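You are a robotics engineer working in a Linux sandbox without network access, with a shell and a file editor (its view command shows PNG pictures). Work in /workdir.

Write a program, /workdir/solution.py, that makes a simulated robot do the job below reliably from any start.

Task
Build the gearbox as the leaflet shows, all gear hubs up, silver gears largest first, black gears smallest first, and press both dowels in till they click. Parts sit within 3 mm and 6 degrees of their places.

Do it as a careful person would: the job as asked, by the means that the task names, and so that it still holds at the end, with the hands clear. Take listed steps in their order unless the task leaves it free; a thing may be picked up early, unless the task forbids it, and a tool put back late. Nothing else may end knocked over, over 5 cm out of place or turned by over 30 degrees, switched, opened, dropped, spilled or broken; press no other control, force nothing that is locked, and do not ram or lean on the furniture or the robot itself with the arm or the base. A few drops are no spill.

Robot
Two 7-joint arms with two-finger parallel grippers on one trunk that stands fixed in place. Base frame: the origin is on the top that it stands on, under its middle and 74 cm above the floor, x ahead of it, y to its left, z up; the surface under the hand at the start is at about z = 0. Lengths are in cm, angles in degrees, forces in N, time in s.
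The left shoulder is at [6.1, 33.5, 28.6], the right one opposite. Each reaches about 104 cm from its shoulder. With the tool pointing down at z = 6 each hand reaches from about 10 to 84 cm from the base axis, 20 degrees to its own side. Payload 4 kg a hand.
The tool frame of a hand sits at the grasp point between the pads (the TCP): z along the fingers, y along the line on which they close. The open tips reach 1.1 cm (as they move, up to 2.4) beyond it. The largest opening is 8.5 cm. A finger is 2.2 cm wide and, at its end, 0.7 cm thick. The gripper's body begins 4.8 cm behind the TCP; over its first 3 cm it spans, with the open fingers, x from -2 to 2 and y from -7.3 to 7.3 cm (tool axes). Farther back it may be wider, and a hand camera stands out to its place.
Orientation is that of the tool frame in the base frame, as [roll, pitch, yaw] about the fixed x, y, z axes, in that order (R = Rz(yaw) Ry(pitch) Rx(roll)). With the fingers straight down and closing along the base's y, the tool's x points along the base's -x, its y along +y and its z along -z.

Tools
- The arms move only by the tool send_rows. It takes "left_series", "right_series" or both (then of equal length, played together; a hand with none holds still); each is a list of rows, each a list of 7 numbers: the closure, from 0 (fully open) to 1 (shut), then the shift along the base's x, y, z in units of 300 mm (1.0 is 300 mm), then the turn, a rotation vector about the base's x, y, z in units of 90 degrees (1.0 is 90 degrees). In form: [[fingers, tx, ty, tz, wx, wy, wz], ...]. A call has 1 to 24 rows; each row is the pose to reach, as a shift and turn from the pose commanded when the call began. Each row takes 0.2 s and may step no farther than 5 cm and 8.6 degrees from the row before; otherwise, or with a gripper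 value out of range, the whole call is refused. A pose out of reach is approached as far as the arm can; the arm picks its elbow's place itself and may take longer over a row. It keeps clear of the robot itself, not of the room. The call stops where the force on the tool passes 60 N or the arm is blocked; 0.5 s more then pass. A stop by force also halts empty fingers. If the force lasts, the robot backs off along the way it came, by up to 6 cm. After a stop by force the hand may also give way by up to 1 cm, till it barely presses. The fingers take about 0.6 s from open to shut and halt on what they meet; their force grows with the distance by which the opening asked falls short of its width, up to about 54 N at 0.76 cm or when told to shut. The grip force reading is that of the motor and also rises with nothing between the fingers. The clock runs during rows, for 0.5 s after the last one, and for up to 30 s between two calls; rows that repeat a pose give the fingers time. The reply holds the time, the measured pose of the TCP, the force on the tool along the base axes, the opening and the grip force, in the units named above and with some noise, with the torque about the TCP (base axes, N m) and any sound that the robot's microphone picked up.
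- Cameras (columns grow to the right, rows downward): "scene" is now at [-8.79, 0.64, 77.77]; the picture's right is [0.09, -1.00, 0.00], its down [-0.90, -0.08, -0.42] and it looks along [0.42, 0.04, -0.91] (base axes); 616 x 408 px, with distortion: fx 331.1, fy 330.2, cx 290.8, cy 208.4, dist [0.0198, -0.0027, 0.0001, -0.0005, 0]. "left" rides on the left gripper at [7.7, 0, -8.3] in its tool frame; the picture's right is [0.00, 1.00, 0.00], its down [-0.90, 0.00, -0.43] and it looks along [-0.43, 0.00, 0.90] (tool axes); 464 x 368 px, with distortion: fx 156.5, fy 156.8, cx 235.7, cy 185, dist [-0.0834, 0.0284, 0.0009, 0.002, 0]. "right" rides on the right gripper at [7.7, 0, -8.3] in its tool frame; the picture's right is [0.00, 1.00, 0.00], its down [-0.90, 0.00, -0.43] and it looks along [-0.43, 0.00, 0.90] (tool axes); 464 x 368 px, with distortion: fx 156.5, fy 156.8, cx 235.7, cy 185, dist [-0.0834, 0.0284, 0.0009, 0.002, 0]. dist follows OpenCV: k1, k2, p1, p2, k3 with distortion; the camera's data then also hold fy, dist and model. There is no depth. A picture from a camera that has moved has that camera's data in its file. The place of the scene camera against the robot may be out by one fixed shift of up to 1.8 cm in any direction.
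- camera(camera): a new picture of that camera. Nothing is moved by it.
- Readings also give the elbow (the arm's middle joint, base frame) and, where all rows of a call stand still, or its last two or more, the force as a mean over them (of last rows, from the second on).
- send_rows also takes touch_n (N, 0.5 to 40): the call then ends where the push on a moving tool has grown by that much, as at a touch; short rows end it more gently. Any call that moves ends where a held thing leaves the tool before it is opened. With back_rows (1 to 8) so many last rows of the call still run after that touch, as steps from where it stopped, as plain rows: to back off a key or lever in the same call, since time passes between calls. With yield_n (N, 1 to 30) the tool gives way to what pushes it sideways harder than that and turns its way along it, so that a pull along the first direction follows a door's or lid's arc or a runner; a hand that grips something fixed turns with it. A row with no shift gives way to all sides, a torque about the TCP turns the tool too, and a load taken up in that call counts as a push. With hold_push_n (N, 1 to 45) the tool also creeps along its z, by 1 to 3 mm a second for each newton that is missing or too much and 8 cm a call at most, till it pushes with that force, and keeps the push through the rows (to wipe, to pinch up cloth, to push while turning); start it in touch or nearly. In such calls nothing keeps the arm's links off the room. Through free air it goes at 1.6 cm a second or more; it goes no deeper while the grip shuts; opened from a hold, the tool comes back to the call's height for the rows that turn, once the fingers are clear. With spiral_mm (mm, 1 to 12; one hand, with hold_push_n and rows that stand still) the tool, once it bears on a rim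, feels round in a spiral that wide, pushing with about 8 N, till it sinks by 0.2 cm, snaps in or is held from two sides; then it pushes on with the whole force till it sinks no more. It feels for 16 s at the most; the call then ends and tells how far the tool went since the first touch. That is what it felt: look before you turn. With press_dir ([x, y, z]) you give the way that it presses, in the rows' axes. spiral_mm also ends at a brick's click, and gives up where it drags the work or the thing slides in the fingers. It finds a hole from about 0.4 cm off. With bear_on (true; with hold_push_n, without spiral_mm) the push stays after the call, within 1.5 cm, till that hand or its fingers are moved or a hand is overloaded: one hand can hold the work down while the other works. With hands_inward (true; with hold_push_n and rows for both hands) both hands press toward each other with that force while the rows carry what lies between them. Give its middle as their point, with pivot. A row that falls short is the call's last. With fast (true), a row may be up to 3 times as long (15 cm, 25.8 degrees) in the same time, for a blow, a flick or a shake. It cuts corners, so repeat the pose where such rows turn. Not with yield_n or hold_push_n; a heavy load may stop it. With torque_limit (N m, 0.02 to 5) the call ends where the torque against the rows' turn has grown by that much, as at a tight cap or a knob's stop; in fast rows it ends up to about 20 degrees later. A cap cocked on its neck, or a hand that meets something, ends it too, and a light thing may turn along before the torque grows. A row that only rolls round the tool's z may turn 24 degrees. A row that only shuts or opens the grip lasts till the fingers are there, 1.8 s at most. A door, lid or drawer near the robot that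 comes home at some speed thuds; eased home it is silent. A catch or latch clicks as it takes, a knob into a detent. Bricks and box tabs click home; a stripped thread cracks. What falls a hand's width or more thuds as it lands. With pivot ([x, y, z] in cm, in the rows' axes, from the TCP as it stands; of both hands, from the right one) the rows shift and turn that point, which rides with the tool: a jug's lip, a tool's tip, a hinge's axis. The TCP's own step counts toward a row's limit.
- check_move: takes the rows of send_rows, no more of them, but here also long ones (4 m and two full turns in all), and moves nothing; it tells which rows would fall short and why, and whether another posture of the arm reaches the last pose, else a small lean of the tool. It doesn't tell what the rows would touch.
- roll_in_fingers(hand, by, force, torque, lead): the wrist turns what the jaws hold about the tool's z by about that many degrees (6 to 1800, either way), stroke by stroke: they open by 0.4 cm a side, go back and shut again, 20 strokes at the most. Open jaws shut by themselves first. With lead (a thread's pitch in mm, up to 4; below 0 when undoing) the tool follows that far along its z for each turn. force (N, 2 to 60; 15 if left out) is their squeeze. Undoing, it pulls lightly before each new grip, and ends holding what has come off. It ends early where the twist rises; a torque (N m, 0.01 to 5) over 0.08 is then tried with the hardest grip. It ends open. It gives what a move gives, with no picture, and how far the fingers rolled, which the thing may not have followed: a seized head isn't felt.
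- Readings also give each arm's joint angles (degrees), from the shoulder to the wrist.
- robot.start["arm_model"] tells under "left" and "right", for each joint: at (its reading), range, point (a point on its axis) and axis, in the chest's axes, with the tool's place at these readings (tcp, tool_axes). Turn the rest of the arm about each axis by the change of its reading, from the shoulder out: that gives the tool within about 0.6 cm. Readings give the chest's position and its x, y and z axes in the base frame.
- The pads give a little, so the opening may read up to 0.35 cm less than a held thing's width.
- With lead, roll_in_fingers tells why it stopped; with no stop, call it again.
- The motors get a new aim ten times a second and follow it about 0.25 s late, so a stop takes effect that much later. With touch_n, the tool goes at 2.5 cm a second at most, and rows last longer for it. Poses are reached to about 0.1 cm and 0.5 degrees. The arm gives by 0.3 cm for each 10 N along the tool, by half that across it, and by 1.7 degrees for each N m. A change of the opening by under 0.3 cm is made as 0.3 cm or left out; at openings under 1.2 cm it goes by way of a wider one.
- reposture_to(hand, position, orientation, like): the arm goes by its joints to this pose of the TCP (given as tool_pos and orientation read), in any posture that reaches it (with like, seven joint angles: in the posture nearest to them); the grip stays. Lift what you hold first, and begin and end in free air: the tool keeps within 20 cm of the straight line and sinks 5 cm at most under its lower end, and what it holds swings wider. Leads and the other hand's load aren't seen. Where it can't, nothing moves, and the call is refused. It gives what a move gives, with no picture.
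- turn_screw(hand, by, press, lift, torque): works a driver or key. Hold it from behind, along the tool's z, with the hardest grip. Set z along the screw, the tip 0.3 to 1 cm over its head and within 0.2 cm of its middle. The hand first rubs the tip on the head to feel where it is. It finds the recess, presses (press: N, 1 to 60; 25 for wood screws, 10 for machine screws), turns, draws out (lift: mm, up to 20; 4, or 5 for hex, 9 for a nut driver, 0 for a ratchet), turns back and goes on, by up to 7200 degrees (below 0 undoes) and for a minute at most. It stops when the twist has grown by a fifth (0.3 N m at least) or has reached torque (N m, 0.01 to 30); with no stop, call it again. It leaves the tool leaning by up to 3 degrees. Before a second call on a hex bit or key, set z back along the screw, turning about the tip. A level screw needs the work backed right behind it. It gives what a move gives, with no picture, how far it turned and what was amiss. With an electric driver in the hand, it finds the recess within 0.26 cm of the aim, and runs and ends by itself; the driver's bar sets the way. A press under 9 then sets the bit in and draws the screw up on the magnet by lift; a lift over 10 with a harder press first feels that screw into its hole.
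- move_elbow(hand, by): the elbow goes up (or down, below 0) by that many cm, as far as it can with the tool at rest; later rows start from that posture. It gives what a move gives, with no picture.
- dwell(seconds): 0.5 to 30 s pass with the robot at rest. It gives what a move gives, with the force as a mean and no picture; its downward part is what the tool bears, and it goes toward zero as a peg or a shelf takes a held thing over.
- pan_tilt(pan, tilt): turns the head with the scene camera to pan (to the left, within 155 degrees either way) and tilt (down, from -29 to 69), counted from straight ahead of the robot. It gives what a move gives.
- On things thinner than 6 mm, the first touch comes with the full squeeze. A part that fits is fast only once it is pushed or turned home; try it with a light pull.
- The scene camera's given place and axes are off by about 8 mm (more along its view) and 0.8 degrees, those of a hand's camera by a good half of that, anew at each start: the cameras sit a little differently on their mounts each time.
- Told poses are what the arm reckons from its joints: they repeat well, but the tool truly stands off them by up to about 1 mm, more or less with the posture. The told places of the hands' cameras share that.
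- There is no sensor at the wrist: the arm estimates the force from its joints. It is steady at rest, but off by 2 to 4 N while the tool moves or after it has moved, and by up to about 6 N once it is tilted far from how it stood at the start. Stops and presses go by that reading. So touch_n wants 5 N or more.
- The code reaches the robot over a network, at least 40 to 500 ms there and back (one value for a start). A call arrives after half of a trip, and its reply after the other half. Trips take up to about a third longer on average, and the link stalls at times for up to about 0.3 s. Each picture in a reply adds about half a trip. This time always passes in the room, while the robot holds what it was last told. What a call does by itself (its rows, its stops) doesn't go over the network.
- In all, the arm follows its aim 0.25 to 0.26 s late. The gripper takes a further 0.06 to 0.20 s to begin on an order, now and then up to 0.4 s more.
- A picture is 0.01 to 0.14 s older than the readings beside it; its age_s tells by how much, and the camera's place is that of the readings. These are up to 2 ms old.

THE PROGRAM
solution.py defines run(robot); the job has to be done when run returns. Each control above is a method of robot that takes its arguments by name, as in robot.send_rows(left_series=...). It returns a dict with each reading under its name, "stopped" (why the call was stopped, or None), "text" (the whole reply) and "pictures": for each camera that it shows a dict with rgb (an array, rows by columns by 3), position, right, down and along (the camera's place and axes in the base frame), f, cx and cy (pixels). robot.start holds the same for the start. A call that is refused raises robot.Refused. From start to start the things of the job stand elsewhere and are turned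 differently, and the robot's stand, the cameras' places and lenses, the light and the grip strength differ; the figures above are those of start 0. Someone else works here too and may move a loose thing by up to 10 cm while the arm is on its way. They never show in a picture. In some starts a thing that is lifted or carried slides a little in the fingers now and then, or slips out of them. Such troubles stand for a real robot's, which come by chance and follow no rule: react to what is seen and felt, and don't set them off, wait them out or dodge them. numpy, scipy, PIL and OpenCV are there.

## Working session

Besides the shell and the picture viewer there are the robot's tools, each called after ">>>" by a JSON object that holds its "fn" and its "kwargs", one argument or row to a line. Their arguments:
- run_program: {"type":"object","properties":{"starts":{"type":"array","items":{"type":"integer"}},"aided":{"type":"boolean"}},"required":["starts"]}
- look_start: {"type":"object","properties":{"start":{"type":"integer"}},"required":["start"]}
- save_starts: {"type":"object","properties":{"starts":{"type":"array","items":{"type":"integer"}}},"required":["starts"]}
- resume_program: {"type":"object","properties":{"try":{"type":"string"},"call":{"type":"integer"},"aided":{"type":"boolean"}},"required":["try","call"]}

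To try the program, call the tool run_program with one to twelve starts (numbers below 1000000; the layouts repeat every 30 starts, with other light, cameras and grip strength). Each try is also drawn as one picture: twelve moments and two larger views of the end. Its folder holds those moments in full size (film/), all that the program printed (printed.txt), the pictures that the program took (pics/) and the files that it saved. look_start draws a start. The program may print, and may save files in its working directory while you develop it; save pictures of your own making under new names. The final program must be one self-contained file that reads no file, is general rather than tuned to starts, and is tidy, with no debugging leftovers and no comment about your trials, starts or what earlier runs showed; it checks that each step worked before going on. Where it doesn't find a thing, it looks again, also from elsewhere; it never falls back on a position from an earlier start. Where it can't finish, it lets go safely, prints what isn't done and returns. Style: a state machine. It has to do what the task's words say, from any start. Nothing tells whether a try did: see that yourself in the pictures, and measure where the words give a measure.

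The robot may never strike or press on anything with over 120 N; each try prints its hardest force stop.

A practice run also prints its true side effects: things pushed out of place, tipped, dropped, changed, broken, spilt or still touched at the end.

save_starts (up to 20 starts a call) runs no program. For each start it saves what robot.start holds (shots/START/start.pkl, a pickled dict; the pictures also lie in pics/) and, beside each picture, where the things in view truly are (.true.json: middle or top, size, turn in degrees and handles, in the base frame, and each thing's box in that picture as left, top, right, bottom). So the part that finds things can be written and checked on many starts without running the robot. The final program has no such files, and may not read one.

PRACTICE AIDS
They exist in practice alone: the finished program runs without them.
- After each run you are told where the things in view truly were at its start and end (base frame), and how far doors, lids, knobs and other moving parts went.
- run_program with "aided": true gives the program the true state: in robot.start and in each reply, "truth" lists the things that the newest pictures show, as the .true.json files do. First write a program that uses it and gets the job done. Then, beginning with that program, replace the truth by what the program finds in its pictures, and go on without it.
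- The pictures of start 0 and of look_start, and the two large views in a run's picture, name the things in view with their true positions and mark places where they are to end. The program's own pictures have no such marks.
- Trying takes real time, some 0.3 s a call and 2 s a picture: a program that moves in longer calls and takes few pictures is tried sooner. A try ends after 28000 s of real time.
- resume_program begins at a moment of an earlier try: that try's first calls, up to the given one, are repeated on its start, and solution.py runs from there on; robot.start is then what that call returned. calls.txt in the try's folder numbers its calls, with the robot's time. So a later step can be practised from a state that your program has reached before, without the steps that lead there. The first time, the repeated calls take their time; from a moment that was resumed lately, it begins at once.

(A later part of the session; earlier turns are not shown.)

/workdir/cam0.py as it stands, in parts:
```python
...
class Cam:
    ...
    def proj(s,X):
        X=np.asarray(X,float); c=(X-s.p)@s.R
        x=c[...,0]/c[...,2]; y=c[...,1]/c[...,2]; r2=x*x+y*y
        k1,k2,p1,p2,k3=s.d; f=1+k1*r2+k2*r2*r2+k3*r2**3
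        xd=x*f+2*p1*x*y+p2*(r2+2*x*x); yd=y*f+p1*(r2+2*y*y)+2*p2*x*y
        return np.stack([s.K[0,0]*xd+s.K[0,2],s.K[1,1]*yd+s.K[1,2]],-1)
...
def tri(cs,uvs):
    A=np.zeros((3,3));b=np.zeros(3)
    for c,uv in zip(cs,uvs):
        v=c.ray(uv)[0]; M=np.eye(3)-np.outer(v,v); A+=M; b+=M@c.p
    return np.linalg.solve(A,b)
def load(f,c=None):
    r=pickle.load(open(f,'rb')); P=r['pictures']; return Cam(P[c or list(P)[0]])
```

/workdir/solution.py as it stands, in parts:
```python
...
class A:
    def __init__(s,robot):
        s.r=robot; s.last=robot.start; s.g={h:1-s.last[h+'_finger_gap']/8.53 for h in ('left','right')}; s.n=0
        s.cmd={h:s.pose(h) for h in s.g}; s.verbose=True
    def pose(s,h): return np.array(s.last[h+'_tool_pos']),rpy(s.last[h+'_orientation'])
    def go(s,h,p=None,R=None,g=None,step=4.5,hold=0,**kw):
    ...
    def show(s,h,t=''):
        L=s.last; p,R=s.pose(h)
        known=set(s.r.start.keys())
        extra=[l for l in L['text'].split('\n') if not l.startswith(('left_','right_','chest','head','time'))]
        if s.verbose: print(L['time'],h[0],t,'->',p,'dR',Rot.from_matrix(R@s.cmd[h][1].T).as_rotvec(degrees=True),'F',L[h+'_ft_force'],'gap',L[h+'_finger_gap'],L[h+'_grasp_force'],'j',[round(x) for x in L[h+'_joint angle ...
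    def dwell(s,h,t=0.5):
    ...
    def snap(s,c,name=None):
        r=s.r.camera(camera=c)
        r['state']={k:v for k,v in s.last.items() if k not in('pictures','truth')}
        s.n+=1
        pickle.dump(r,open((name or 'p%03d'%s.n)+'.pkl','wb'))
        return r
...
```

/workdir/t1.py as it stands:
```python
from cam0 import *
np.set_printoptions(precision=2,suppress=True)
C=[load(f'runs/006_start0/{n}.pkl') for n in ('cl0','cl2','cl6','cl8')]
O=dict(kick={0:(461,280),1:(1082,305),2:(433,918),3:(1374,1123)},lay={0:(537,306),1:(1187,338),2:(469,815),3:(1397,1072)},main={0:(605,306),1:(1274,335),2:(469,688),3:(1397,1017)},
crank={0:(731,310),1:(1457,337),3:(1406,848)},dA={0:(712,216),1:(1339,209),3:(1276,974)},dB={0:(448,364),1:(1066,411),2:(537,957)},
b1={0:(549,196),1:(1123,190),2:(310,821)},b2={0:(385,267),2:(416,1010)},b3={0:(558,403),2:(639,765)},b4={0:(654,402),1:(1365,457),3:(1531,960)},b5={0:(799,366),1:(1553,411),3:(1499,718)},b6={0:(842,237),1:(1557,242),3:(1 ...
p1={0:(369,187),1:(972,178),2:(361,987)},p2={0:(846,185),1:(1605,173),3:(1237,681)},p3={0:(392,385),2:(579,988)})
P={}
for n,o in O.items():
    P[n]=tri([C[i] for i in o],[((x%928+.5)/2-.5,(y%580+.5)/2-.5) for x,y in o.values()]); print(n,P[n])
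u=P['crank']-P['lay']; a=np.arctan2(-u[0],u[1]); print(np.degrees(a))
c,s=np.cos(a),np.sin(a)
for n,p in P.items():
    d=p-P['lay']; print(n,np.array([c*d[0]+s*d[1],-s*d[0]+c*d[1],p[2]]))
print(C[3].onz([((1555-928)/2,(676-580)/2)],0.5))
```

```bash
cd /workdir; cat > t2.py <<'E'
exec(open('t1.py').read().split('P={}')[0])
from scipy.optimize import least_squares
from scipy.spatial.transform import Rotation as Rot
import copy
def corr(c,d):
    k=copy.copy(c); k.p=c.p+c.R@d[:3]; k.R=c.R@Rot.from_rotvec(d[3:],degrees=True).as_matrix(); return k
names=list(O); px=lambda x,y:((x%928+.5)/2-.5,(y%580+.5)/2-.5)
P0=np.array([tri([C[i] for i in O[n]],[px(*v) for v in O[n].values()]) for n in names])
def res(x):
    K=[corr(c,x[:6]) for c in C]; P=x[6:].reshape(-1,3); r=[x[:3]/.4,x[3:6]/.4]
    for n,p in zip(names,P):
        for i,v in O[n].items(): r.append((K[i].proj(p)-px(*v))/.5)
    return np.concatenate(r)
s=least_squares(res,np.r_[np.zeros(6),P0.ravel()],loss='soft_l1')
print(s.x[:6],np.std(s.fun)); P=dict(zip(names,s.x[6:].reshape(-1,3)))
u=P['crank']-P['lay']; a=np.arctan2(-u[0],u[1]); print(np.degrees(a),P['lay'])
c,sn=np.cos(a),np.sin(a)
for n,p in P.items():
    d=p-P['lay']; print(n,np.array([c*d[0]+sn*d[1],-sn*d[0]+c*d[1],p[2]]))
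K=[corr(load(f'runs/006_start0/cl{n}.pkl'),s.x[:6]) for n in (2,6,7,9,13)]
rows=[]
for n in ('kick','lay','main','crank','dA','dB','b1','b6'):
    w=3.3 if n=='crank' else 2.2
    X,Y=np.meshgrid(np.linspace(-w,w,220),np.linspace(-w,w,220)); G=P[n]+np.stack([Y,X,0*X],-1)
    col=[]
    for k in K:
        m=k.proj(G).astype(np.float32); col.append(cv2.remap(k.rgb[...,::-1],m[...,0],m[...,1],cv2.INTER_CUBIC))
    rows.append(np.vstack(col))
cv2.imwrite('v/a.png',np.clip(np.hstack(rows)*1.4,0,255))
E
python3 t2.py
```

```text
[0.11 0.08 0.03 0.04 0.15 0.47] 0.70291854655079
-1.6401175588989088 [33.47 -2.7   3.87]
kick [-1.51 -4.46  4.02]
lay [0.   0.   3.87]
main [-0.13  4.2   3.91]
crank [ 0.   12.69  3.41]
dA [-5.29  7.81  5.91]
dB [ 2.89 -5.19  6.02]
b1 [-5.95 -0.21  4.93]
b2 [-2.29 -8.54  5.2 ]
b3 [6.06 1.94 4.77]
b4 [5.8  8.28 5.06]
b5 [ 3.   17.22  5.06]
b6 [-4.47 15.67  5.18]
p1 [ -6.55 -10.33   0.56]
p2 [-7.46 19.43  0.6 ]
p3 [ 7.2  -9.98  0.61][ WARN:0@0.956] global loadsave.cpp:1063 imwrite_ Unsupported depth image for selected encoder is fallbacked to CV_8U.
```

View /workdir/v/a.png

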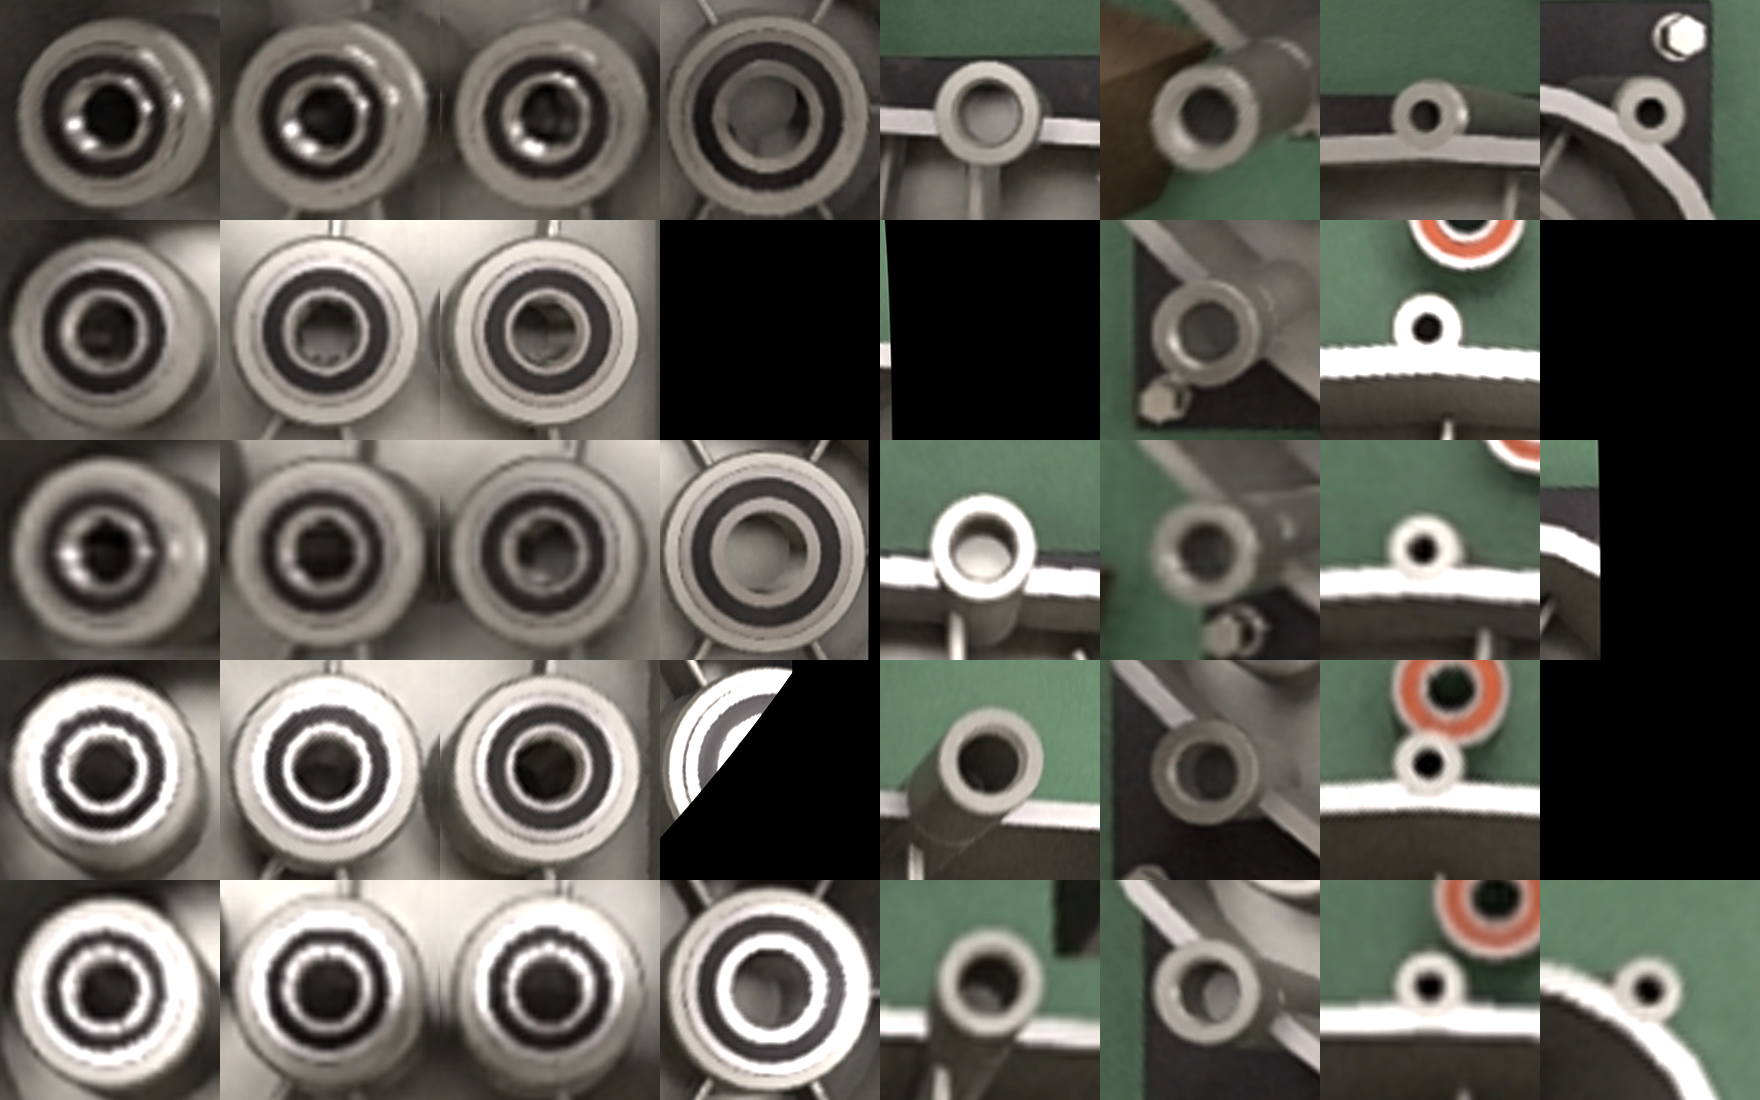

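```bash
cd /workdir; cat > t3.py <<'E'
from cam0 import *
from scipy.optimize import least_squares
from scipy.spatial.transform import Rotation as Rot
from scipy.ndimage import map_coordinates
import copy
np.set_printoptions(precision=3,suppress=True,linewidth=200)
def corr(c,d,e=np.zeros(6)):
    k=copy.copy(c); k.p=c.p+c.R@d[:3]+e[:3]; k.R=Rot.from_rotvec(e[3:],degrees=True).as_matrix()@c.R@Rot.from_rotvec(d[3:],degrees=True).as_matrix(); return k
views=[(0,load(f'runs/006_start0/cl{n}.pkl')) for n in range(15)]+[(1,load(f'runs/006_start0/cr{n}.pkl')) for n in range(10)]
for h,c in views: c.g=(c.rgb.astype(np.float32).mean(2)/255)**2.2
F=dict(kick=[-1.51,-4.46,4.0],lay=[0,0,3.9],main=[-.1,4.2,3.9],crank=[0,12.69,3.4],dA=[-5.29,7.81,5.95],dB=[2.89,-5.19,6],b1=[-5.95,-.21,5],b2=[-2.29,-8.54,5],b3=[6,1.94,5],b4=[5.8,8.28,5],b5=[3,17.22,5],b6=[-4.47,15.67,5])
names=list(F)
rad=[.87,1.28,1.65,2.25,.65,1.05,.31,.7]; pol=[-1,1,-1,1,1,-1,1,-1]
circ=[(i,j) for i,n in enumerate(names) for j in ((0,1) if i<3 else (2,3) if i==3 else (4,5) if i<6 else (6,7))]
th=np.linspace(0,2*np.pi,20,endpoint=False); U=np.c_[np.cos(th),np.sin(th),0*th]
a=np.radians(-1.64); Rc=Rot.from_euler('z',a).as_matrix()
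P=np.array(list(F.values()))@Rc.T+[33.47,-2.7,0]
x=np.r_[0.11,0.08,0.03,0.04,0.15,0.47,np.zeros(6),P.ravel(),rad,np.zeros(6*len(views))]
ci=np.array([c[0] for c in circ]); cj=np.array([c[1] for c in circ])
def unpack(x):
    P=x[12:48].reshape(-1,3); r=x[48:56]; E=x[56:].reshape(-1,6)
    X=(P[ci][:,None]+r[cj][:,None,None]*U).reshape(-1,3)
    return [corr(c,x[6*h:6*h+6],E[k]) for k,(h,c) in enumerate(views)],X,E
for it,S in enumerate((4,3,2,1.5,1.5,1.5)):
    K,X,E=unpack(x); obs=[]
    T=np.tile(np.c_[-U[:,1],U[:,0],U[:,2]],(len(circ),1)); N=np.tile(U,(len(circ),1)); pl=np.repeat(np.array(pol)[cj],len(U))
    for k in K:
        uv=k.proj(X); t=k.proj(X+.01*T)-uv; n=np.c_[t[:,1],-t[:,0]]; n/=np.linalg.norm(n,axis=1)[:,None]; n*=np.sign(((k.proj(X+.01*N)-uv)*n).sum(1))[:,None]
        s=np.arange(-S-1,S+1.01,.25); q=uv[:,None]+s[None,:,None]*n[:,None]
        v=map_coordinates(k.g**(1/2.2),[q[...,1],q[...,0]],order=3,mode='nearest')
        g=(v[:,4:]-v[:,:-4])*pl[:,None]; s2=s[2:-2]
        j=np.clip(g.argmax(1),1,g.shape[1]-2); i=np.arange(len(j)); a_,b_,c_=g[i,j-1],g[i,j],g[i,j+1]
        off=s2[j]+.25*np.clip(.5*(a_-c_)/np.minimum(a_-2*b_+c_,-1e-6),-1,1)
        ok=(b_>.035)&(abs(off)<S)&(uv[:,0]>5)&(uv[:,0]<458)&(uv[:,1]>5)&(uv[:,1]<212)&(((X-k.p)@k.R[:,2])>3)
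        obs.append((ok,n[ok],((uv+off[:,None]*n)*n).sum(1)[ok]))
    def res(x):
        K,X,E=unpack(x)
        return np.concatenate([((k.proj(X[ok])*n).sum(1)-d)/.5 for k,(ok,n,d) in zip(K,obs)]+[x[:12]/.4,(E/([.02]*3+[.03]*3 if it>1 else .005)).ravel()*.5])
    sol=least_squares(res,x,loss='soft_l1',max_nfev=8); x=sol.x
    print(it,len(sol.fun),np.median(abs(sol.fun))*.5,x[:12])
P=x[12:48].reshape(-1,3); print(x[48:56]); 
u=P[3]-P[1]; a=np.arctan2(-u[0],u[1]); print(np.degrees(a),P[1])
Q=(P-P[1]*[1,1,0])@Rot.from_euler('z',a).as_matrix()
for n,q in zip(names,Q): print(n,q)
print(x[56:].reshape(-1,6))
E
time python3 t3.py
```

```text
0 7740 0.20884292246967107 [ 0.094 -0.017  0.095 -0.011  0.145  0.609 -0.239 -0.07  -0.268 -0.319 -0.02   0.415]
1 8145 0.1781742571769911 [ 0.096 -0.019  0.094 -0.014  0.141  0.608 -0.191 -0.059 -0.304 -0.297 -0.233  0.371]
2 8030 0.16244254332407593 [ 0.098 -0.059  0.173 -0.016  0.131  0.581 -0.167 -0.073 -0.22  -0.253 -0.298  0.326]
3 7902 0.1523742802248904 [ 0.1   -0.059  0.174 -0.014  0.126  0.58  -0.166 -0.07  -0.22  -0.242 -0.3    0.326]
4 7876 0.15084381305979377 [ 0.099 -0.059  0.175 -0.01   0.129  0.58  -0.166 -0.069 -0.219 -0.237 -0.299  0.324]
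5 7871 0.15051085619052174 [ 0.099 -0.058  0.175 -0.009  0.128  0.579 -0.166 -0.069 -0.219 -0.237 -0.299  0.324]
[0.877 1.244 1.64  2.224 0.668 1.04  0.301 0.683]
-1.8449959522570705 [33.494 -2.726  3.847]
kick [-1.489 -4.51   3.849]
lay [0.    0.    3.847]
main [-0.134  4.197  3.851]
crank [ 0.    12.597  3.463]
dA [-5.334  7.777  5.898]
dB [ 2.918 -5.197  5.841]
b1 [-5.928 -0.183  4.893]
b2 [-2.309 -8.569  4.875]
b3 [5.896 1.958 4.86 ]
b4 [5.691 8.309 4.864]
b5 [ 2.934 17.263  4.874]
b6 [-4.55  15.712  4.897]
[[-0.004  0.005  0.014  0.029  0.005 -0.001]
 [-0.023  0.033  0.031  0.019  0.017 -0.001]
 [ 0.003 -0.024  0.004  0.052  0.044 -0.021]
 [-0.008  0.043  0.031  0.017  0.025 -0.002]
 [-0.013  0.002  0.004 -0.036 -0.025  0.03 ]
 [-0.015 -0.009 -0.001 -0.002  0.012  0.045]
 [ 0.    -0.007  0.01   0.005 -0.008 -0.026]
 [-0.001  0.022  0.004 -0.003  0.007  0.026]
 [-0.003 -0.001 -0.014 -0.016  0.024  0.02 ]
 [-0.005 -0.013 -0.013  0.054 -0.004 -0.04 ]
 [-0.003  0.007 -0.003 -0.035  0.008 -0.015]
 [-0.014  0.006 -0.028  0.008  0.004  0.058]
 [-0.028 -0.027 -0.003  0.015 -0.026 -0.052]
 [-0.024 -0.008 -0.008 -0.018  0.026  0.008]
 [-0.017  0.013 -0.028  0.021  0.073 -0.03 ]
 [ 0.057  0.028  0.01   0.042 -0.05  -0.011]
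 [ 0.04   0.039  0.013  0.011 -0.046 -0.034]
 [ 0.044  0.     0.001  0.032 -0.018 -0.036]
 [ 0.017 -0.01   0.    -0.018 -0.013  0.014]
 [-0.02   0.015  0.014 -0.007  0.002 -0.012]
 [-0.008 -0.028 -0.042 -0.014  0.031 -0.016]
 [ 0.021 -0.02   0.018 -0.022 -0.013  0.043]
 [ 0.001 -0.006 -0.025 -0.011 -0.002  0.036]
 [ 0.008 -0.013  0.002 -0.02  -0.047  0.01 ]
 [ 0.056 -0.027 -0.003  0.007 -0.008  0.001]]
real	0m14.193s
user	0m19.956s
sys	0m0.267s
```

```bash
cd /workdir; cat > lib1.py <<'E'
import numpy as np, pickle, cv2, math
from scipy.spatial.transform import Rotation as Rot
np.set_printoptions(precision=2,suppress=True,linewidth=200)
SIDE={'left':1,'right':-1}
def rz(a): c,s=math.cos(math.radians(a)),math.sin(math.radians(a)); return np.array([[c,-s,0],[s,c,0],[0,0,1.]])
def ry(a): c,s=math.cos(math.radians(a)),math.sin(math.radians(a)); return np.array([[c,0,s],[0,1.,0],[-s,0,c]])
def wrap(a): return (a+180)%360-180
def rpy(o): return Rot.from_euler('xyz',o,degrees=True).as_matrix()
def down(yaw=0,lean=0): return rz(yaw)@ry(180-lean)
def shoulder(h): return np.array([6.1,33.4*SIDE[h],28.6])
def azim(h,p): d=np.array(p)-shoulder(h); return math.degrees(math.atan2(d[1],d[0]))
def ik(h,p,R):
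    d=p-30.95*R[:,2]-shoulder(h); a,b=42.1,31.4
    c=(d@d-a*a-b*b)/(2*a*b)
    if abs(c)>1: return None
    j4=math.acos(c); j2=math.atan2(math.hypot(d[0],d[1]),d[2])-math.atan2(b*math.sin(j4),a+b*c)
    az=math.degrees(math.atan2(d[1],d[0])); j2,j4=math.degrees(j2),math.degrees(j4)
    M=(rz(az)@ry(j2+j4)).T@R@rz(180)
    be=math.degrees(math.acos(np.clip(M[2,2],-1,1))); al=math.degrees(math.atan2(M[1,2],M[0,2])); ga=math.degrees(math.atan2(M[2,1],-M[2,0]))
    s=SIDE[h]
    return np.array([-s*az,j2,0,j4,s*al,be,s*ga])
class A:
    def __init__(s,robot):
        s.r=robot; s.last=robot.start; s.g={h:float(np.clip(1-s.last[h+'_finger_gap']/8.53,0,1)) for h in SIDE}; s.n=0; s.verbose=True
        for h in SIDE:
            if s.last[h+'_grasp_force']>10: s.g[h]=1.
    def pose(s,h): return np.array(s.last[h+'_tool_pos']),rpy(s.last[h+'_orientation'])
    def yl(s,h):
        R=s.pose(h)[1]; yaw=math.degrees(math.atan2(-R[0,1],R[1,1])); z=rz(-yaw)@R[:,2]
        return yaw,math.degrees(math.atan2(z[0],-z[2]))
    def follow(s,h,path,hold=1,**kw):
        path=list(path)+[path[-1]]*hold
        while path:
            p0,R0=s.pose(h); rows=[]; prev=np.zeros(6)
            while path and len(rows)<24:
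                p,R=path[0]; v=np.r_[p-p0,Rot.from_matrix(R@R0.T).as_rotvec(degrees=True)]
                if np.linalg.norm(v[3:])>150 and rows: break
                k=max(np.linalg.norm(v[:3]-prev[:3])/4.9,np.linalg.norm(v[3:]-prev[3:])/8.4)
                if k>1: v=prev+(v-prev)/math.ceil(k)
                else: path.pop(0)
                rows.append([float(s.g[h]),*map(float,v[:3]/30),*map(float,v[3:]/90)]); prev=v
            s.last=s.r.send_rows(**{h+'_series':rows},**kw)
            if s.last['stopped'] or 'out of reach' in s.last['text']: break
        return s.last
    def line(s,h,p=None,R=None,g=None,step=4.5,**kw):
        if g is not None: s.g[h]=g
        p0,R0=s.pose(h); p=p0 if p is None else np.array(p,float); R=R0 if R is None else R
        w=Rot.from_matrix(R@R0.T).as_rotvec(degrees=True); n=int(max(1,np.ceil(np.linalg.norm(p-p0)/step),np.ceil(np.linalg.norm(w)/8)))
        s.follow(h,[(p0+(p-p0)*k/n,Rot.from_rotvec(w*k/n,degrees=True).as_matrix()@R0) for k in range(1,n+1)],**kw); s.show(h,'line '+str(p)); return s.last
    def rel(s,h,d,n=1,g=None,hold=0,w=(0,0,0),**kw):
        if g is not None: s.g[h]=g
        rows=[[float(s.g[h]),*[float(x)*k/n/30 for x in d],*[float(x)*k/n/90 for x in w]] for k in range(1,n+1)]
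        s.last=s.r.send_rows(**{h+'_series':rows+[rows[-1]]*hold},**kw); s.show(h,'rel '+str(np.array(d))); return s.last
    def swing(s,h,p,yaw,lean=0,g=None,**kw):
        if g is not None: s.g[h]=g
        def cyl(p,yaw,lean):
            d=p-shoulder(h); az=azim(h,p); return np.array([az,math.hypot(d[0],d[1]),p[2],wrap(yaw-az+180),lean])
        a=cyl(s.pose(h)[0],*s.yl(h)); b=cyl(np.array(p,float),yaw,lean); d=b-a
        n=int(max(1,np.ceil(np.linalg.norm([math.radians(d[0])*max(a[1],b[1]),d[1],d[2]])/4),np.ceil(math.hypot(d[0]+d[3],d[4])/7.5)))
        path=[]
        for k in range(1,n+1):
            c=a+d*k/n; q=shoulder(h)+rz(c[0])[:,0]*c[1]; q[2]=c[2]; path.append((q,down(c[3]+c[0]-180,c[4])))
        s.follow(h,path,**kw); s.show(h,f'swing {np.array(p)} {yaw:.0f} {lean}'); return s.last
    def home(s,h,p,yaw):
        R=down(yaw); p=np.array(p,float)
        s.last=s.r.reposture_to(hand=h,position=p.tolist(),orientation=Rot.from_matrix(R).as_euler('xyz',degrees=True).tolist(),like=ik(h,p,R).tolist()); s.show(h,'home')
    def show(s,h,t=''):
        L=s.last; p,R=s.pose(h)
        extra=[l for l in L['text'].split('\n') if not l.startswith(('left_','right_','chest','head','time','left joints','right joints'))]
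        q=ik(h,p,R)
        if s.verbose: print(L['time'],h[0],t,'->',p,np.array(s.yl(h)).round(1),'F',L[h+'_ft_force'],'gap',L[h+'_finger_gap'],L[h+'_grasp_force'],'j',[round(x) for x in L[h+'_joint angles']],extra or '')
    def dwell(s,h,t=0.5):
        s.last=s.r.dwell(seconds=t); s.show(h,'dwell')
    def snap(s,c,name=None):
        r=s.r.camera(camera=c)
        r['state']={k:v for k,v in s.last.items() if k not in('pictures','truth')}
        s.n+=1
        pickle.dump(r,open((name or 'p%03d'%s.n)+'.pkl','wb'))
        return r
E
cat lib1.py > solution.py; cat >> solution.py <<'E'
def run(robot):
    a=A(robot)
    a.home('left',[30,60,32],-150); a.home('right',[30,-60,32],150)
    a.snap('scene','s0')
    h='left'
    for n,P in (('gL',[32.8,23.9]),('gS',[42.2,47.6]),('bL',[28.6,44.3]),('bS',[18,4.7])):
        P=np.r_[P,0]; az=azim(h,P)
        a.swing(h,P+[0,0,20],az+180)
        for k,(rel,z,ah,lean) in enumerate(((0,5,5,0),(90,5,2,0),(-90,5,0,0),(0,4.5,0,35))):
            yaw=az+180+rel
            if n=='bS' and k==3: continue
            a.swing(h,P+[0,0,z+(n=='bS')*2.5]+rz(yaw)[:,0]*ah*(k>0 or n=='bS')+rz(yaw)[:,0]*(k==0)*(n=='gS')*5,yaw,lean); a.snap(h,f'{n}{k}')
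        a.swing(h,P+[0,0,20],az+180)
    a.swing(h,[30,15,25],180+20,30); a.snap(h,'m0')
    a.swing(h,[25,20,25],180+45,30); a.snap(h,'m1')
    a.swing(h,[40,35,25],180,0)
    for g in (0,0.2,0.35,0.5,0.65,0.85,1):
        a.line(h,[38.5,33,3.2],g=g,hold=3)
        a.snap(h,f'g{int(g*100)}')
        a.line(h,[38.5,33,0.8],step=0.1,touch_n=6,hold=0)
        a.dwell(h)
        a.rel(h,[0,0,1])
    a.line(h,[38.5,33,25],g=0); a.swing(h,[30,60,32],-150)
    h='right'
    for n,P in (('ra',[51.8,-39.9]),('be',[22.3,-1.9]),('do',[23.5,-12.8])):
        P=np.r_[P,0]; az=azim(h,P)
        a.swing(h,P+[0,0,20],az+180)
        for k,(rel,z,ah,lean) in enumerate(((0,5,5,0),(90,5,2,0),(-90,5,0,0))):
            yaw=az+180+rel
            a.swing(h,P+[0,0,z+(n!='ra')*2.5]+rz(yaw)[:,0]*ah*(n!='do'),yaw,lean); a.snap(h,f'{n}{k}')
        a.swing(h,P+[0,0,20],az+180)
    a.swing(h,[38,-22,20],-20,0); a.snap(h,'sh0')
    a.swing(h,[32,-24,16],-10,35); a.snap(h,'sh1')
    a.swing(h,[38,-22,20],-90,0); a.snap(h,'sh2')
    a.swing(h,[40,-22,16],-195,35); a.snap(h,'sh3')
    a.swing(h,[30,-29,12],-195,35); a.snap(h,'sh4')
    a.swing(h,[18,-35,8],-180,35); a.snap(h,'pi0')
    a.swing(h,[35,-35,25],-180,0)
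    a.swing(h,[30,-60,32],150)
E
```

```text
(no output)
```

>>> {"fn": "run_program", "kwargs": {
  "starts": [0],
  "aided": true
}}

```text
start 0: the program ran to its end; ended at 226 s after 128 calls; force stops 0; side effects: none; picture: runs/007_start0/film.png
truly, at the start (base frame, cm): black mainshaft middle [39.5, -19.3, 6.7], turned -108.0 degrees; silver layshaft middle [37.9, -24.0, 6.0], turned -108.0 degrees; short kick spindle middle [26.5, -29.1, 3.8], turned 76.0 degrees; largest silver gear middle [32.8, 23.9, 0.8], turned 77.0 degrees; large silver gear middle [45.9, 39.0, 0.8], turned 89.0 degrees; medium silver gear middle [28.7, 32.0, 0.8], turned 136.0 degrees; small silver gear middle [42.2, 47.6, 0.8], turned 39.0 degrees; small black gear middle [18.0, 4.7, 0.8], turned -166.0 degrees; medium black gear middle [7.5, 15.9, 0.8], turned 87.0 degrees; large black gear middle [28.6, 44.3, 0.8], turned 79.0 degrees; kick pinion middle [14.5, -35.1, 0.8], turned -96.0 degrees; kick ratchet middle [51.8, -39.9, 0.5], turned -113.0 degrees; sealed bearing middle [22.3, -1.9, 0.5], turned -7.0 degrees; sealed bearing middle [42.7, 2.6, 0.5], turned -165.0 degrees; hollow dowel middle [23.5, -12.8, 0.6], turned 56.0 degrees; hollow dowel middle [48.4, -25.2, 0.6], turned 124.0 degrees
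truly, at the end (base frame, cm): black mainshaft middle [39.5, -19.3, 6.7], turned -108.0 degrees; silver layshaft middle [37.9, -24.0, 6.0], turned -108.0 degrees; short kick spindle middle [26.5, -29.1, 3.8], turned 76.0 degrees; largest silver gear middle [32.8, 23.9, 0.8], turned 77.0 degrees; large silver gear middle [45.9, 39.0, 0.8], turned 89.0 degrees; medium silver gear middle [28.7, 32.0, 0.8], turned 136.0 degrees; small silver gear middle [42.2, 47.6, 0.8], turned 39.0 degrees; small black gear middle [18.0, 4.7, 0.8], turned -166.0 degrees; medium black gear middle [7.5, 15.9, 0.8], turned 87.0 degrees; large black gear middle [28.6, 44.3, 0.8], turned 79.0 degrees; kick pinion middle [14.5, -35.1, 0.8], turned -96.0 degrees; kick ratchet middle [51.8, -39.9, 0.5], turned -113.0 degrees; sealed bearing middle [22.3, -1.9, 0.5], turned -7.0 degrees; sealed bearing middle [42.7, 2.6, 0.5], turned -165.0 degrees; hollow dowel middle [23.5, -12.8, 0.6], turned 56.0 degrees; hollow dowel middle [48.4, -25.2, 0.6], turned 124.0 degrees
[-117.1    0.2] F [-0.6, -1.5, 1.3] gap 8.53 0.0 j [43, 26, -24, 131, 23, 27, -23] 
178.4 r swing [24.08 -2.81  7.5 ] 333 0 -> [24.12 -2.79  7.55] [-27.2  -0.1] F [0.7, -1.0, 0.0] gap 8.53 0.1 j [24, 39, -50, 122, 46, 41, 48] 
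184.9 r swing [22.3 -1.9  7.5] 153 0 -> [22.3  -1.88  7.43] [152.7  -0.3] F [-0.4, -0.3, -0.1] gap 8.53 0.3 j [64, 28, 2, 123, -1, 30, -88] 
188.4 r swing [22.3 -1.9 20. ] 243 0 -> [22.34 -1.93 20.02] [-116.9    0.1] F [-1.5, 0.1, 1.0] gap 8.53 0.0 j [41, 15, -26, 112, 8, 54, -8] 
189.7 r swing [ 23.5 -12.8  20. ] 230 0 -> [ 23.38 -12.82  19.93] [-130.3   -0. ] F [1.1, -0.2, 0.4] gap 8.53 0.0 j [29, 4, -21, 125, 2, 51, -1] 
191.3 r swing [ 23.5 -12.8   7.5] 230 0 -> [ 23.52 -12.82   7.55] [-130.3    0.1] F [0.6, -1.7, 2.9] gap 8.53 0.1 j [37, 22, -15, 137, 15, 22, -15] 
194.8 r swing [ 23.5 -12.8   7.5] 320 0 -> [ 23.56 -12.77   7.53] [-40.3  -0.1] F [-0.2, -0.5, 1.2] gap 8.53 0.0 j [18, 28, -40, 136, 40, 28, 49] 
201.1 r swing [ 23.5 -12.8   7.5] 140 0 -> [ 23.49 -12.78   7.46] [139.6   0.1] F [0.9, -3.1, 0.0] gap 8.53 0.2 j [58, 22, 11, 138, -11, 22, -77] 
204.6 r swing [ 23.5 -12.8  20. ] 230 0 -> [ 23.52 -12.81  20.  ] [-130.3   -0.5] F [0.8, -1.1, 1.2] gap 8.53 0.1 j [45, 3, -4, 126, 0, 51, 1] 
208.4 r swing [ 38 -22  20] -20 0 -> [ 38.04 -22.03  20.  ] [-19.8   0.3] F [0.6, -1.5, 2.5] gap 8.53 0.1 j [14, 12, -5, 115, 1, 53, 140] 
211.0 r swing [ 32 -24  16] -10 35 -> [ 33.1  -23.58  16.75] [-12.  28.] F [1.4, -1.2, 1.0] gap 8.53 0.0 j [15, 3, -30, 145, 59, 29, 72] ['right hand out of reach, approached as far as the arm can: row 5 (row 5: joint 4 at its end (1 is at the shoulder); short by 1.5 cm and 7.0 degrees)']
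214.3 r swing [ 38 -22  20] -90 0 -> [ 38.11 -21.96  20.07] [-90.1  -0.1] F [0.8, -2.9, 1.3] gap 8.53 0.1 j [1, 14, -22, 114, 6, 54, 65] 
218.2 r swing [ 40 -22  16] -195 35 -> [ 40.   -22.06  15.99] [165.2  34.8] F [2.2, 0.9, 3.7] gap 8.53 0.0 j [6, 40, -1, 89, -12, 84, -18] 
219.9 r swing [ 30 -29  12] -195 35 -> [ 29.93 -28.91  12.02] [165.1  35.1] F [1.1, 0.2, 2.2] gap 8.53 0.1 j [0, 34, 1, 112, -9, 68, -8] 
221.6 r swing [ 18 -35   8] -180 35 -> [ 18.   -35.03   8.  ] [179.7  35.3] F [0.6, 0.2, 1.4] gap 8.53 0.1 j [-4, 33, 1, 134, 2, 48, 3] 
223.9 r swing [ 35 -35  25] -180 0 -> [ 35.02 -35.04  24.99] [179.8   0.1] F [-1.1, -0.6, 1.8] gap 8.53 0.1 j [-4, 2, 1, 116, 0, 62, 4] 
226.4 r swing [ 30 -60  32] 150 0 -> [ 29.94 -60.02  32.01] [150.2  -0.3] F [-1.0, -0.5, 0.2] gap 8.53 0.0 j [-29, 7, 23, 97, -3, 76, 22]
```

```bash
cd /workdir; cut -c1-260 runs/007_start0/printed.txt | head -62 | grep -v "^[0-9.]* l rel" | sed -n '1,9p;19,52p'; python3 -c "
from cam0 import *
ims=[load(f'runs/007_start0/{n}.pkl').rgb[:290,60:410,::-1] for n in 'gL0 gL1 gL3 gS0 gS1 gS3 bL0 bL1 bL3 bS0 ra0 ra1'.split()]
im=np.vstack([np.hstack(ims[i:i+4]) for i in (0,4,8)])
cv2.imwrite('v/a.png',cv2.resize(im,None,fx=1.4,fy=1.4,interpolation=cv2.INTER_CUBIC))
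"
```

```text
8.7 l home -> [30.   59.97 31.95] [-149.9   -0.1] F [-0.3, 1.3, 0.0] gap 8.53 0.2 j [-46, 7, 3, 96, 0, 76, 19] 
15.3 r home -> [ 29.97 -60.01  31.97] [149.9   0.1] F [0.9, -1.7, -0.7] gap 8.53 0.1 j [-47, 8, 2, 96, 0, 77, 19] 
18.6 l swing [32.8 23.9 20. ] 160 0 -> [32.72 23.95 20.02] [160.2   0.3] F [-0.3, 1.5, 0.6] gap 8.53 0.0 j [-6, 6, -27, 123, 3, 52, -3] 
20.2 l swing [32.8 23.9  5. ] 160 0 -> [32.86 23.89  5.03] [160.4  -0.2] F [-1.4, 1.8, 0.7] gap 8.53 0.0 j [6, 28, -16, 136, 25, 18, -25] 
23.7 l swing [32.13 22.02  5.  ] 250 0 -> [32.12 22.02  5.03] [-109.4    0.1] F [-1.0, 1.9, 1.1] gap 8.53 0.1 j [28, 27, 7, 136, -11, 18, -82] 
30.2 l swing [32.8 23.9  5. ] 70 0 -> [32.79 23.96  4.95] [70.3 -0.2] F [-2.2, 0.5, 0.4] gap 8.53 0.0 j [-12, 34, -41, 135, 52, 28, 38] 
33.8 l swing [32.8 23.9  4.5] 160 35 -> [32.84 23.88  4.5 ] [160.6  34.9] F [-0.9, 0.9, 1.3] gap 8.53 0.0 j [6, 49, -19, 103, 13, 66, -14] 
35.7 l swing [32.8 23.9 20. ] 160 0 -> [32.75 23.91 20.  ] [160.4   0. ] F [-1.1, 0.5, 0.6] gap 8.53 0.0 j [-7, 6, -28, 123, 4, 52, -3] 
38.2 l swing [42.2 47.6 20. ] 201 0 -> [42.21 47.6  20.01] [-158.5    0.1] F [-0.8, -1.3, 0.9] gap 8.53 0.0 j [-28, 18, -8, 106, 3, 56, -2] 
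71.2 l swing [28.6 44.3  4.5] 206 35 -> [28.56 44.29  4.46] [-154.   35.] F [0.2, 0.9, 1.6] gap 8.53 0.0 j [-29, 45, -3, 110, 2, 60, -2] 
73.2 l swing [28.6 44.3 20. ] 206 0 -> [28.6  44.28 20.02] [-154.    -0.1] F [-0.7, 1.7, -0.9] gap 8.53 0.1 j [-31, 1, -4, 128, 0, 51, 0] 
76.5 l swing [18.   4.7 20. ] 113 0 -> [17.96  4.73 20.01] [112.   0.] F [0.0, 0.2, 0.8] gap 8.53 0.1 j [25, 13, -49, 119, 12, 53, -13] 
78.1 l swing [16.08  9.32  7.5 ] 113 0 -> [16.17  9.33  7.48] [112.6   0.1] F [-0.7, 0.1, 1.6] gap 8.53 0.1 j [41, 25, -33, 138, 33, 24, -34] 
81.4 l swing [16.15  3.93  7.5 ] 203 0 -> [16.12  3.92  7.49] [-157.4   -0. ] F [-2.9, 1.6, 1.4] gap 8.53 0.0 j [66, 25, -6, 130, 6, 25, -99] 
87.9 l swing [18.   4.7  7.5] 23 0 -> [18.    4.8   7.52] [22.4  0.1] F [-2.6, 0.3, 2.0] gap 8.53 0.1 j [26, 38, -57, 129, 53, 41, 36] 
91.4 l swing [18.   4.7 20. ] 113 0 -> [17.97  4.61 19.97] [112.8  -0.1] F [-2.2, 1.3, -0.9] gap 8.53 0.0 j [23, 14, -51, 119, 13, 53, -14] 
94.8 l swing [30 15 25] 200 30 -> [30.12 15.06 25.02] [-160.2   30.3] F [-2.9, -0.9, 0.2] gap 8.53 0.0 j [-2, 22, -27, 101, -11, 81, -41] 
96.5 l swing [25 20 25] 225 30 -> [24.94 19.94 24.94] [-135.2   29.9] F [-0.1, -0.7, 1.3] gap 8.53 0.0 j [-14, 7, -20, 120, -21, 74, -41] 
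99.0 l swing [40 35 25] 180 0 -> [40.01 35.06 24.99] [-179.7    0.1] F [-3.5, -0.5, 1.6] gap 8.53 0.2 j [-20, 9, -19, 108, 4, 63, -1] 
101.2 l line [38.5 33.   3.2] -> [38.45 32.98  3.28] [-179.7    0.1] F [-0.8, 1.2, 2.0] gap 8.53 0.0 j [-8, 33, -11, 129, 18, 19, -18] 
106.6 l line [38.5 33.   0.8] -> [38.46 33.    1.09] [-179.7    0.1] F [-2.7, 0.9, 2.5] gap 8.53 0.5 j [-6, 37, -8, 129, 19, 15, -19] ["stopped in row 24 (left hand): the force on the tool changed by as much as was asked; the commanded pose now lies on the row
107.7 l dwell -> [38.49 33.    1.1 ] [-179.7    0.1] F [-2.7, 0.7, 2.4] gap 8.53 0.1 j [-6, 37, -8, 129, 19, 15, -19] 
109.9 l line [38.5 33.   3.2] -> [38.47 32.99  3.2 ] [-179.6    0.1] F [-1.1, 0.8, -1.6] gap 6.85 0.0 j [-8, 33, -10, 129, 18, 19, -18] 
114.1 l line [38.5 33.   0.8] -> [38.51 32.98  1.71] [-179.7    0.1] F [-1.6, 0.1, 2.0] gap 6.85 0.2 j [-7, 36, -9, 129, 19, 16, -19] ["stopped in row 18 (left hand): the force on the tool changed by as much as was asked; the commanded pose now lies on the row
115.2 l dwell -> [38.52 32.98  1.71] [-179.7    0.1] F [-1.7, 0.1, 2.0] gap 6.85 0.6 j [-7, 36, -9, 129, 19, 16, -19] 
117.4 l line [38.5 33.   3.2] -> [38.52 33.    3.15] [-179.6    0.1] F [-0.8, 1.9, -1.2] gap 5.52 0.1 j [-8, 33, -10, 129, 18, 19, -18] 
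120.8 l line [38.5 33.   0.8] -> [38.47 33.01  2.01] [-179.6    0.1] F [-0.9, 0.2, 2.1] gap 5.52 0.0 j [-7, 35, -9, 129, 18, 17, -19] ["stopped in row 14 (left hand): the force on the tool changed by as much as was asked; the commanded pose now lies on the row
121.9 l dwell -> [38.48 33.    2.01] [-179.6    0.1] F [-0.9, -0.1, 1.8] gap 5.52 0.1 j [-7, 35, -9, 129, 18, 17, -19] 
124.0 l line [38.5 33.   3.2] -> [38.54 32.98  3.17] [-179.6   -0. ] F [-2.0, -0.1, -0.4] gap 4.24 0.0 j [-8, 33, -10, 129, 18, 19, -18] 
127.1 l line [38.5 33.   0.8] -> [38.49 32.98  2.24] [-179.6    0.1] F [-1.5, 0.6, 2.7] gap 4.24 0.1 j [-7, 35, -9, 129, 18, 17, -18] ["stopped in row 12 (left hand): the force on the tool changed by as much as was asked; the commanded pose now lies on the row
128.2 l dwell -> [38.51 32.98  2.24] [-179.6   -0. ] F [-1.5, 0.6, 2.1] gap 4.24 0.0 j [-7, 35, -9, 129, 18, 17, -18] 
130.6 l line [38.5 33.   3.2] -> [38.5  33.03  3.12] [-179.6   -0. ] F [-1.7, 1.3, 0.9] gap 2.93 0.1 j [-8, 33, -10, 129, 18, 19, -18] 
133.6 l line [38.5 33.   0.8] -> [38.47 33.02  2.38] [-179.6   -0. ] F [-0.7, 0.6, 3.2] gap 2.93 0.1 j [-7, 35, -9, 129, 18, 17, -18] ["stopped in row 12 (left hand): the force on the tool changed by as much as was asked; the commanded pose now lies on the row
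134.6 l dwell -> [38.49 33.02  2.38] [-179.6   -0. ] F [-0.4, 0.4, 2.8] gap 2.93 0.1 j [-7, 35, -9, 129, 18, 17, -18] 
136.8 l line [38.5 33.   3.2] -> [38.52 32.96  3.19] [-179.6   -0. ] F [-2.2, 0.8, 1.7] gap 1.25 0.0 j [-8, 33, -10, 129, 18, 19, -18] 
139.8 l line [38.5 33.   0.8] -> [38.48 32.96  2.44] [-179.6   -0. ] F [-1.8, 1.1, 2.3] gap 1.25 0.1 j [-7, 34, -9, 129, 18, 17, -18] ["stopped in row 11 (left hand): the force on the tool changed by as much as was asked; the commanded pose now lies on the row
140.9 l dwell -> [38.48 32.96  2.45] [-179.6   -0. ] F [-1.8, 1.1, 1.8] gap 1.25 0.1 j [-7, 34, -9, 129, 18, 17, -18] 
143.0 l line [38.5 33.   3.2] -> [38.51 33.07  3.24] [-179.6   -0.1] F [-1.1, 1.1, 0.7] gap 0.0 38.7 j [-8, 33, -10, 129, 18, 19, -18] 
146.0 l line [38.5 33.   0.8] -> [38.6 33.   2.4] [-179.6   -0.1] F [-0.7, 0.4, 1.7] gap 0.0 39.1 j [-7, 35, -9, 129, 18, 17, -18] ["stopped in row 11 (left hand): the force on the tool changed by as much as was asked; the commanded pose now lies on the row's 
147.1 l dwell -> [38.59 33.01  2.4 ] [-179.6   -0.1] F [-0.8, 0.7, 1.6] gap 0.0 38.9 j [-7, 35, -9, 129, 18, 17, -18] 
149.6 l line [38.5 33.  25. ] -> [38.46 33.   25.  ] [-179.6   -0.1] F [-0.9, 1.5, 0.4] gap 8.53 0.0 j [-18, 7, -20, 111, 3, 62, -4] 
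152.0 l swing [30 60 32] -150 0 -> [29.98 60.01 31.99] [-150.2   -0.1] F [-1.3, -0.6, -0.1] gap 8.53 0.0 j [-46, 8, 4, 96, -1, 76, 20] 
154.6 r swing [ 51.8 -39.9  20. ] 172 0 -> [ 51.8  -39.89  19.98] [171.8   0.2] F [0.6, -0.4, 1.1] gap 8.53 0.1 j [-15, 27, -10, 92, 5, 61, -4] 
```

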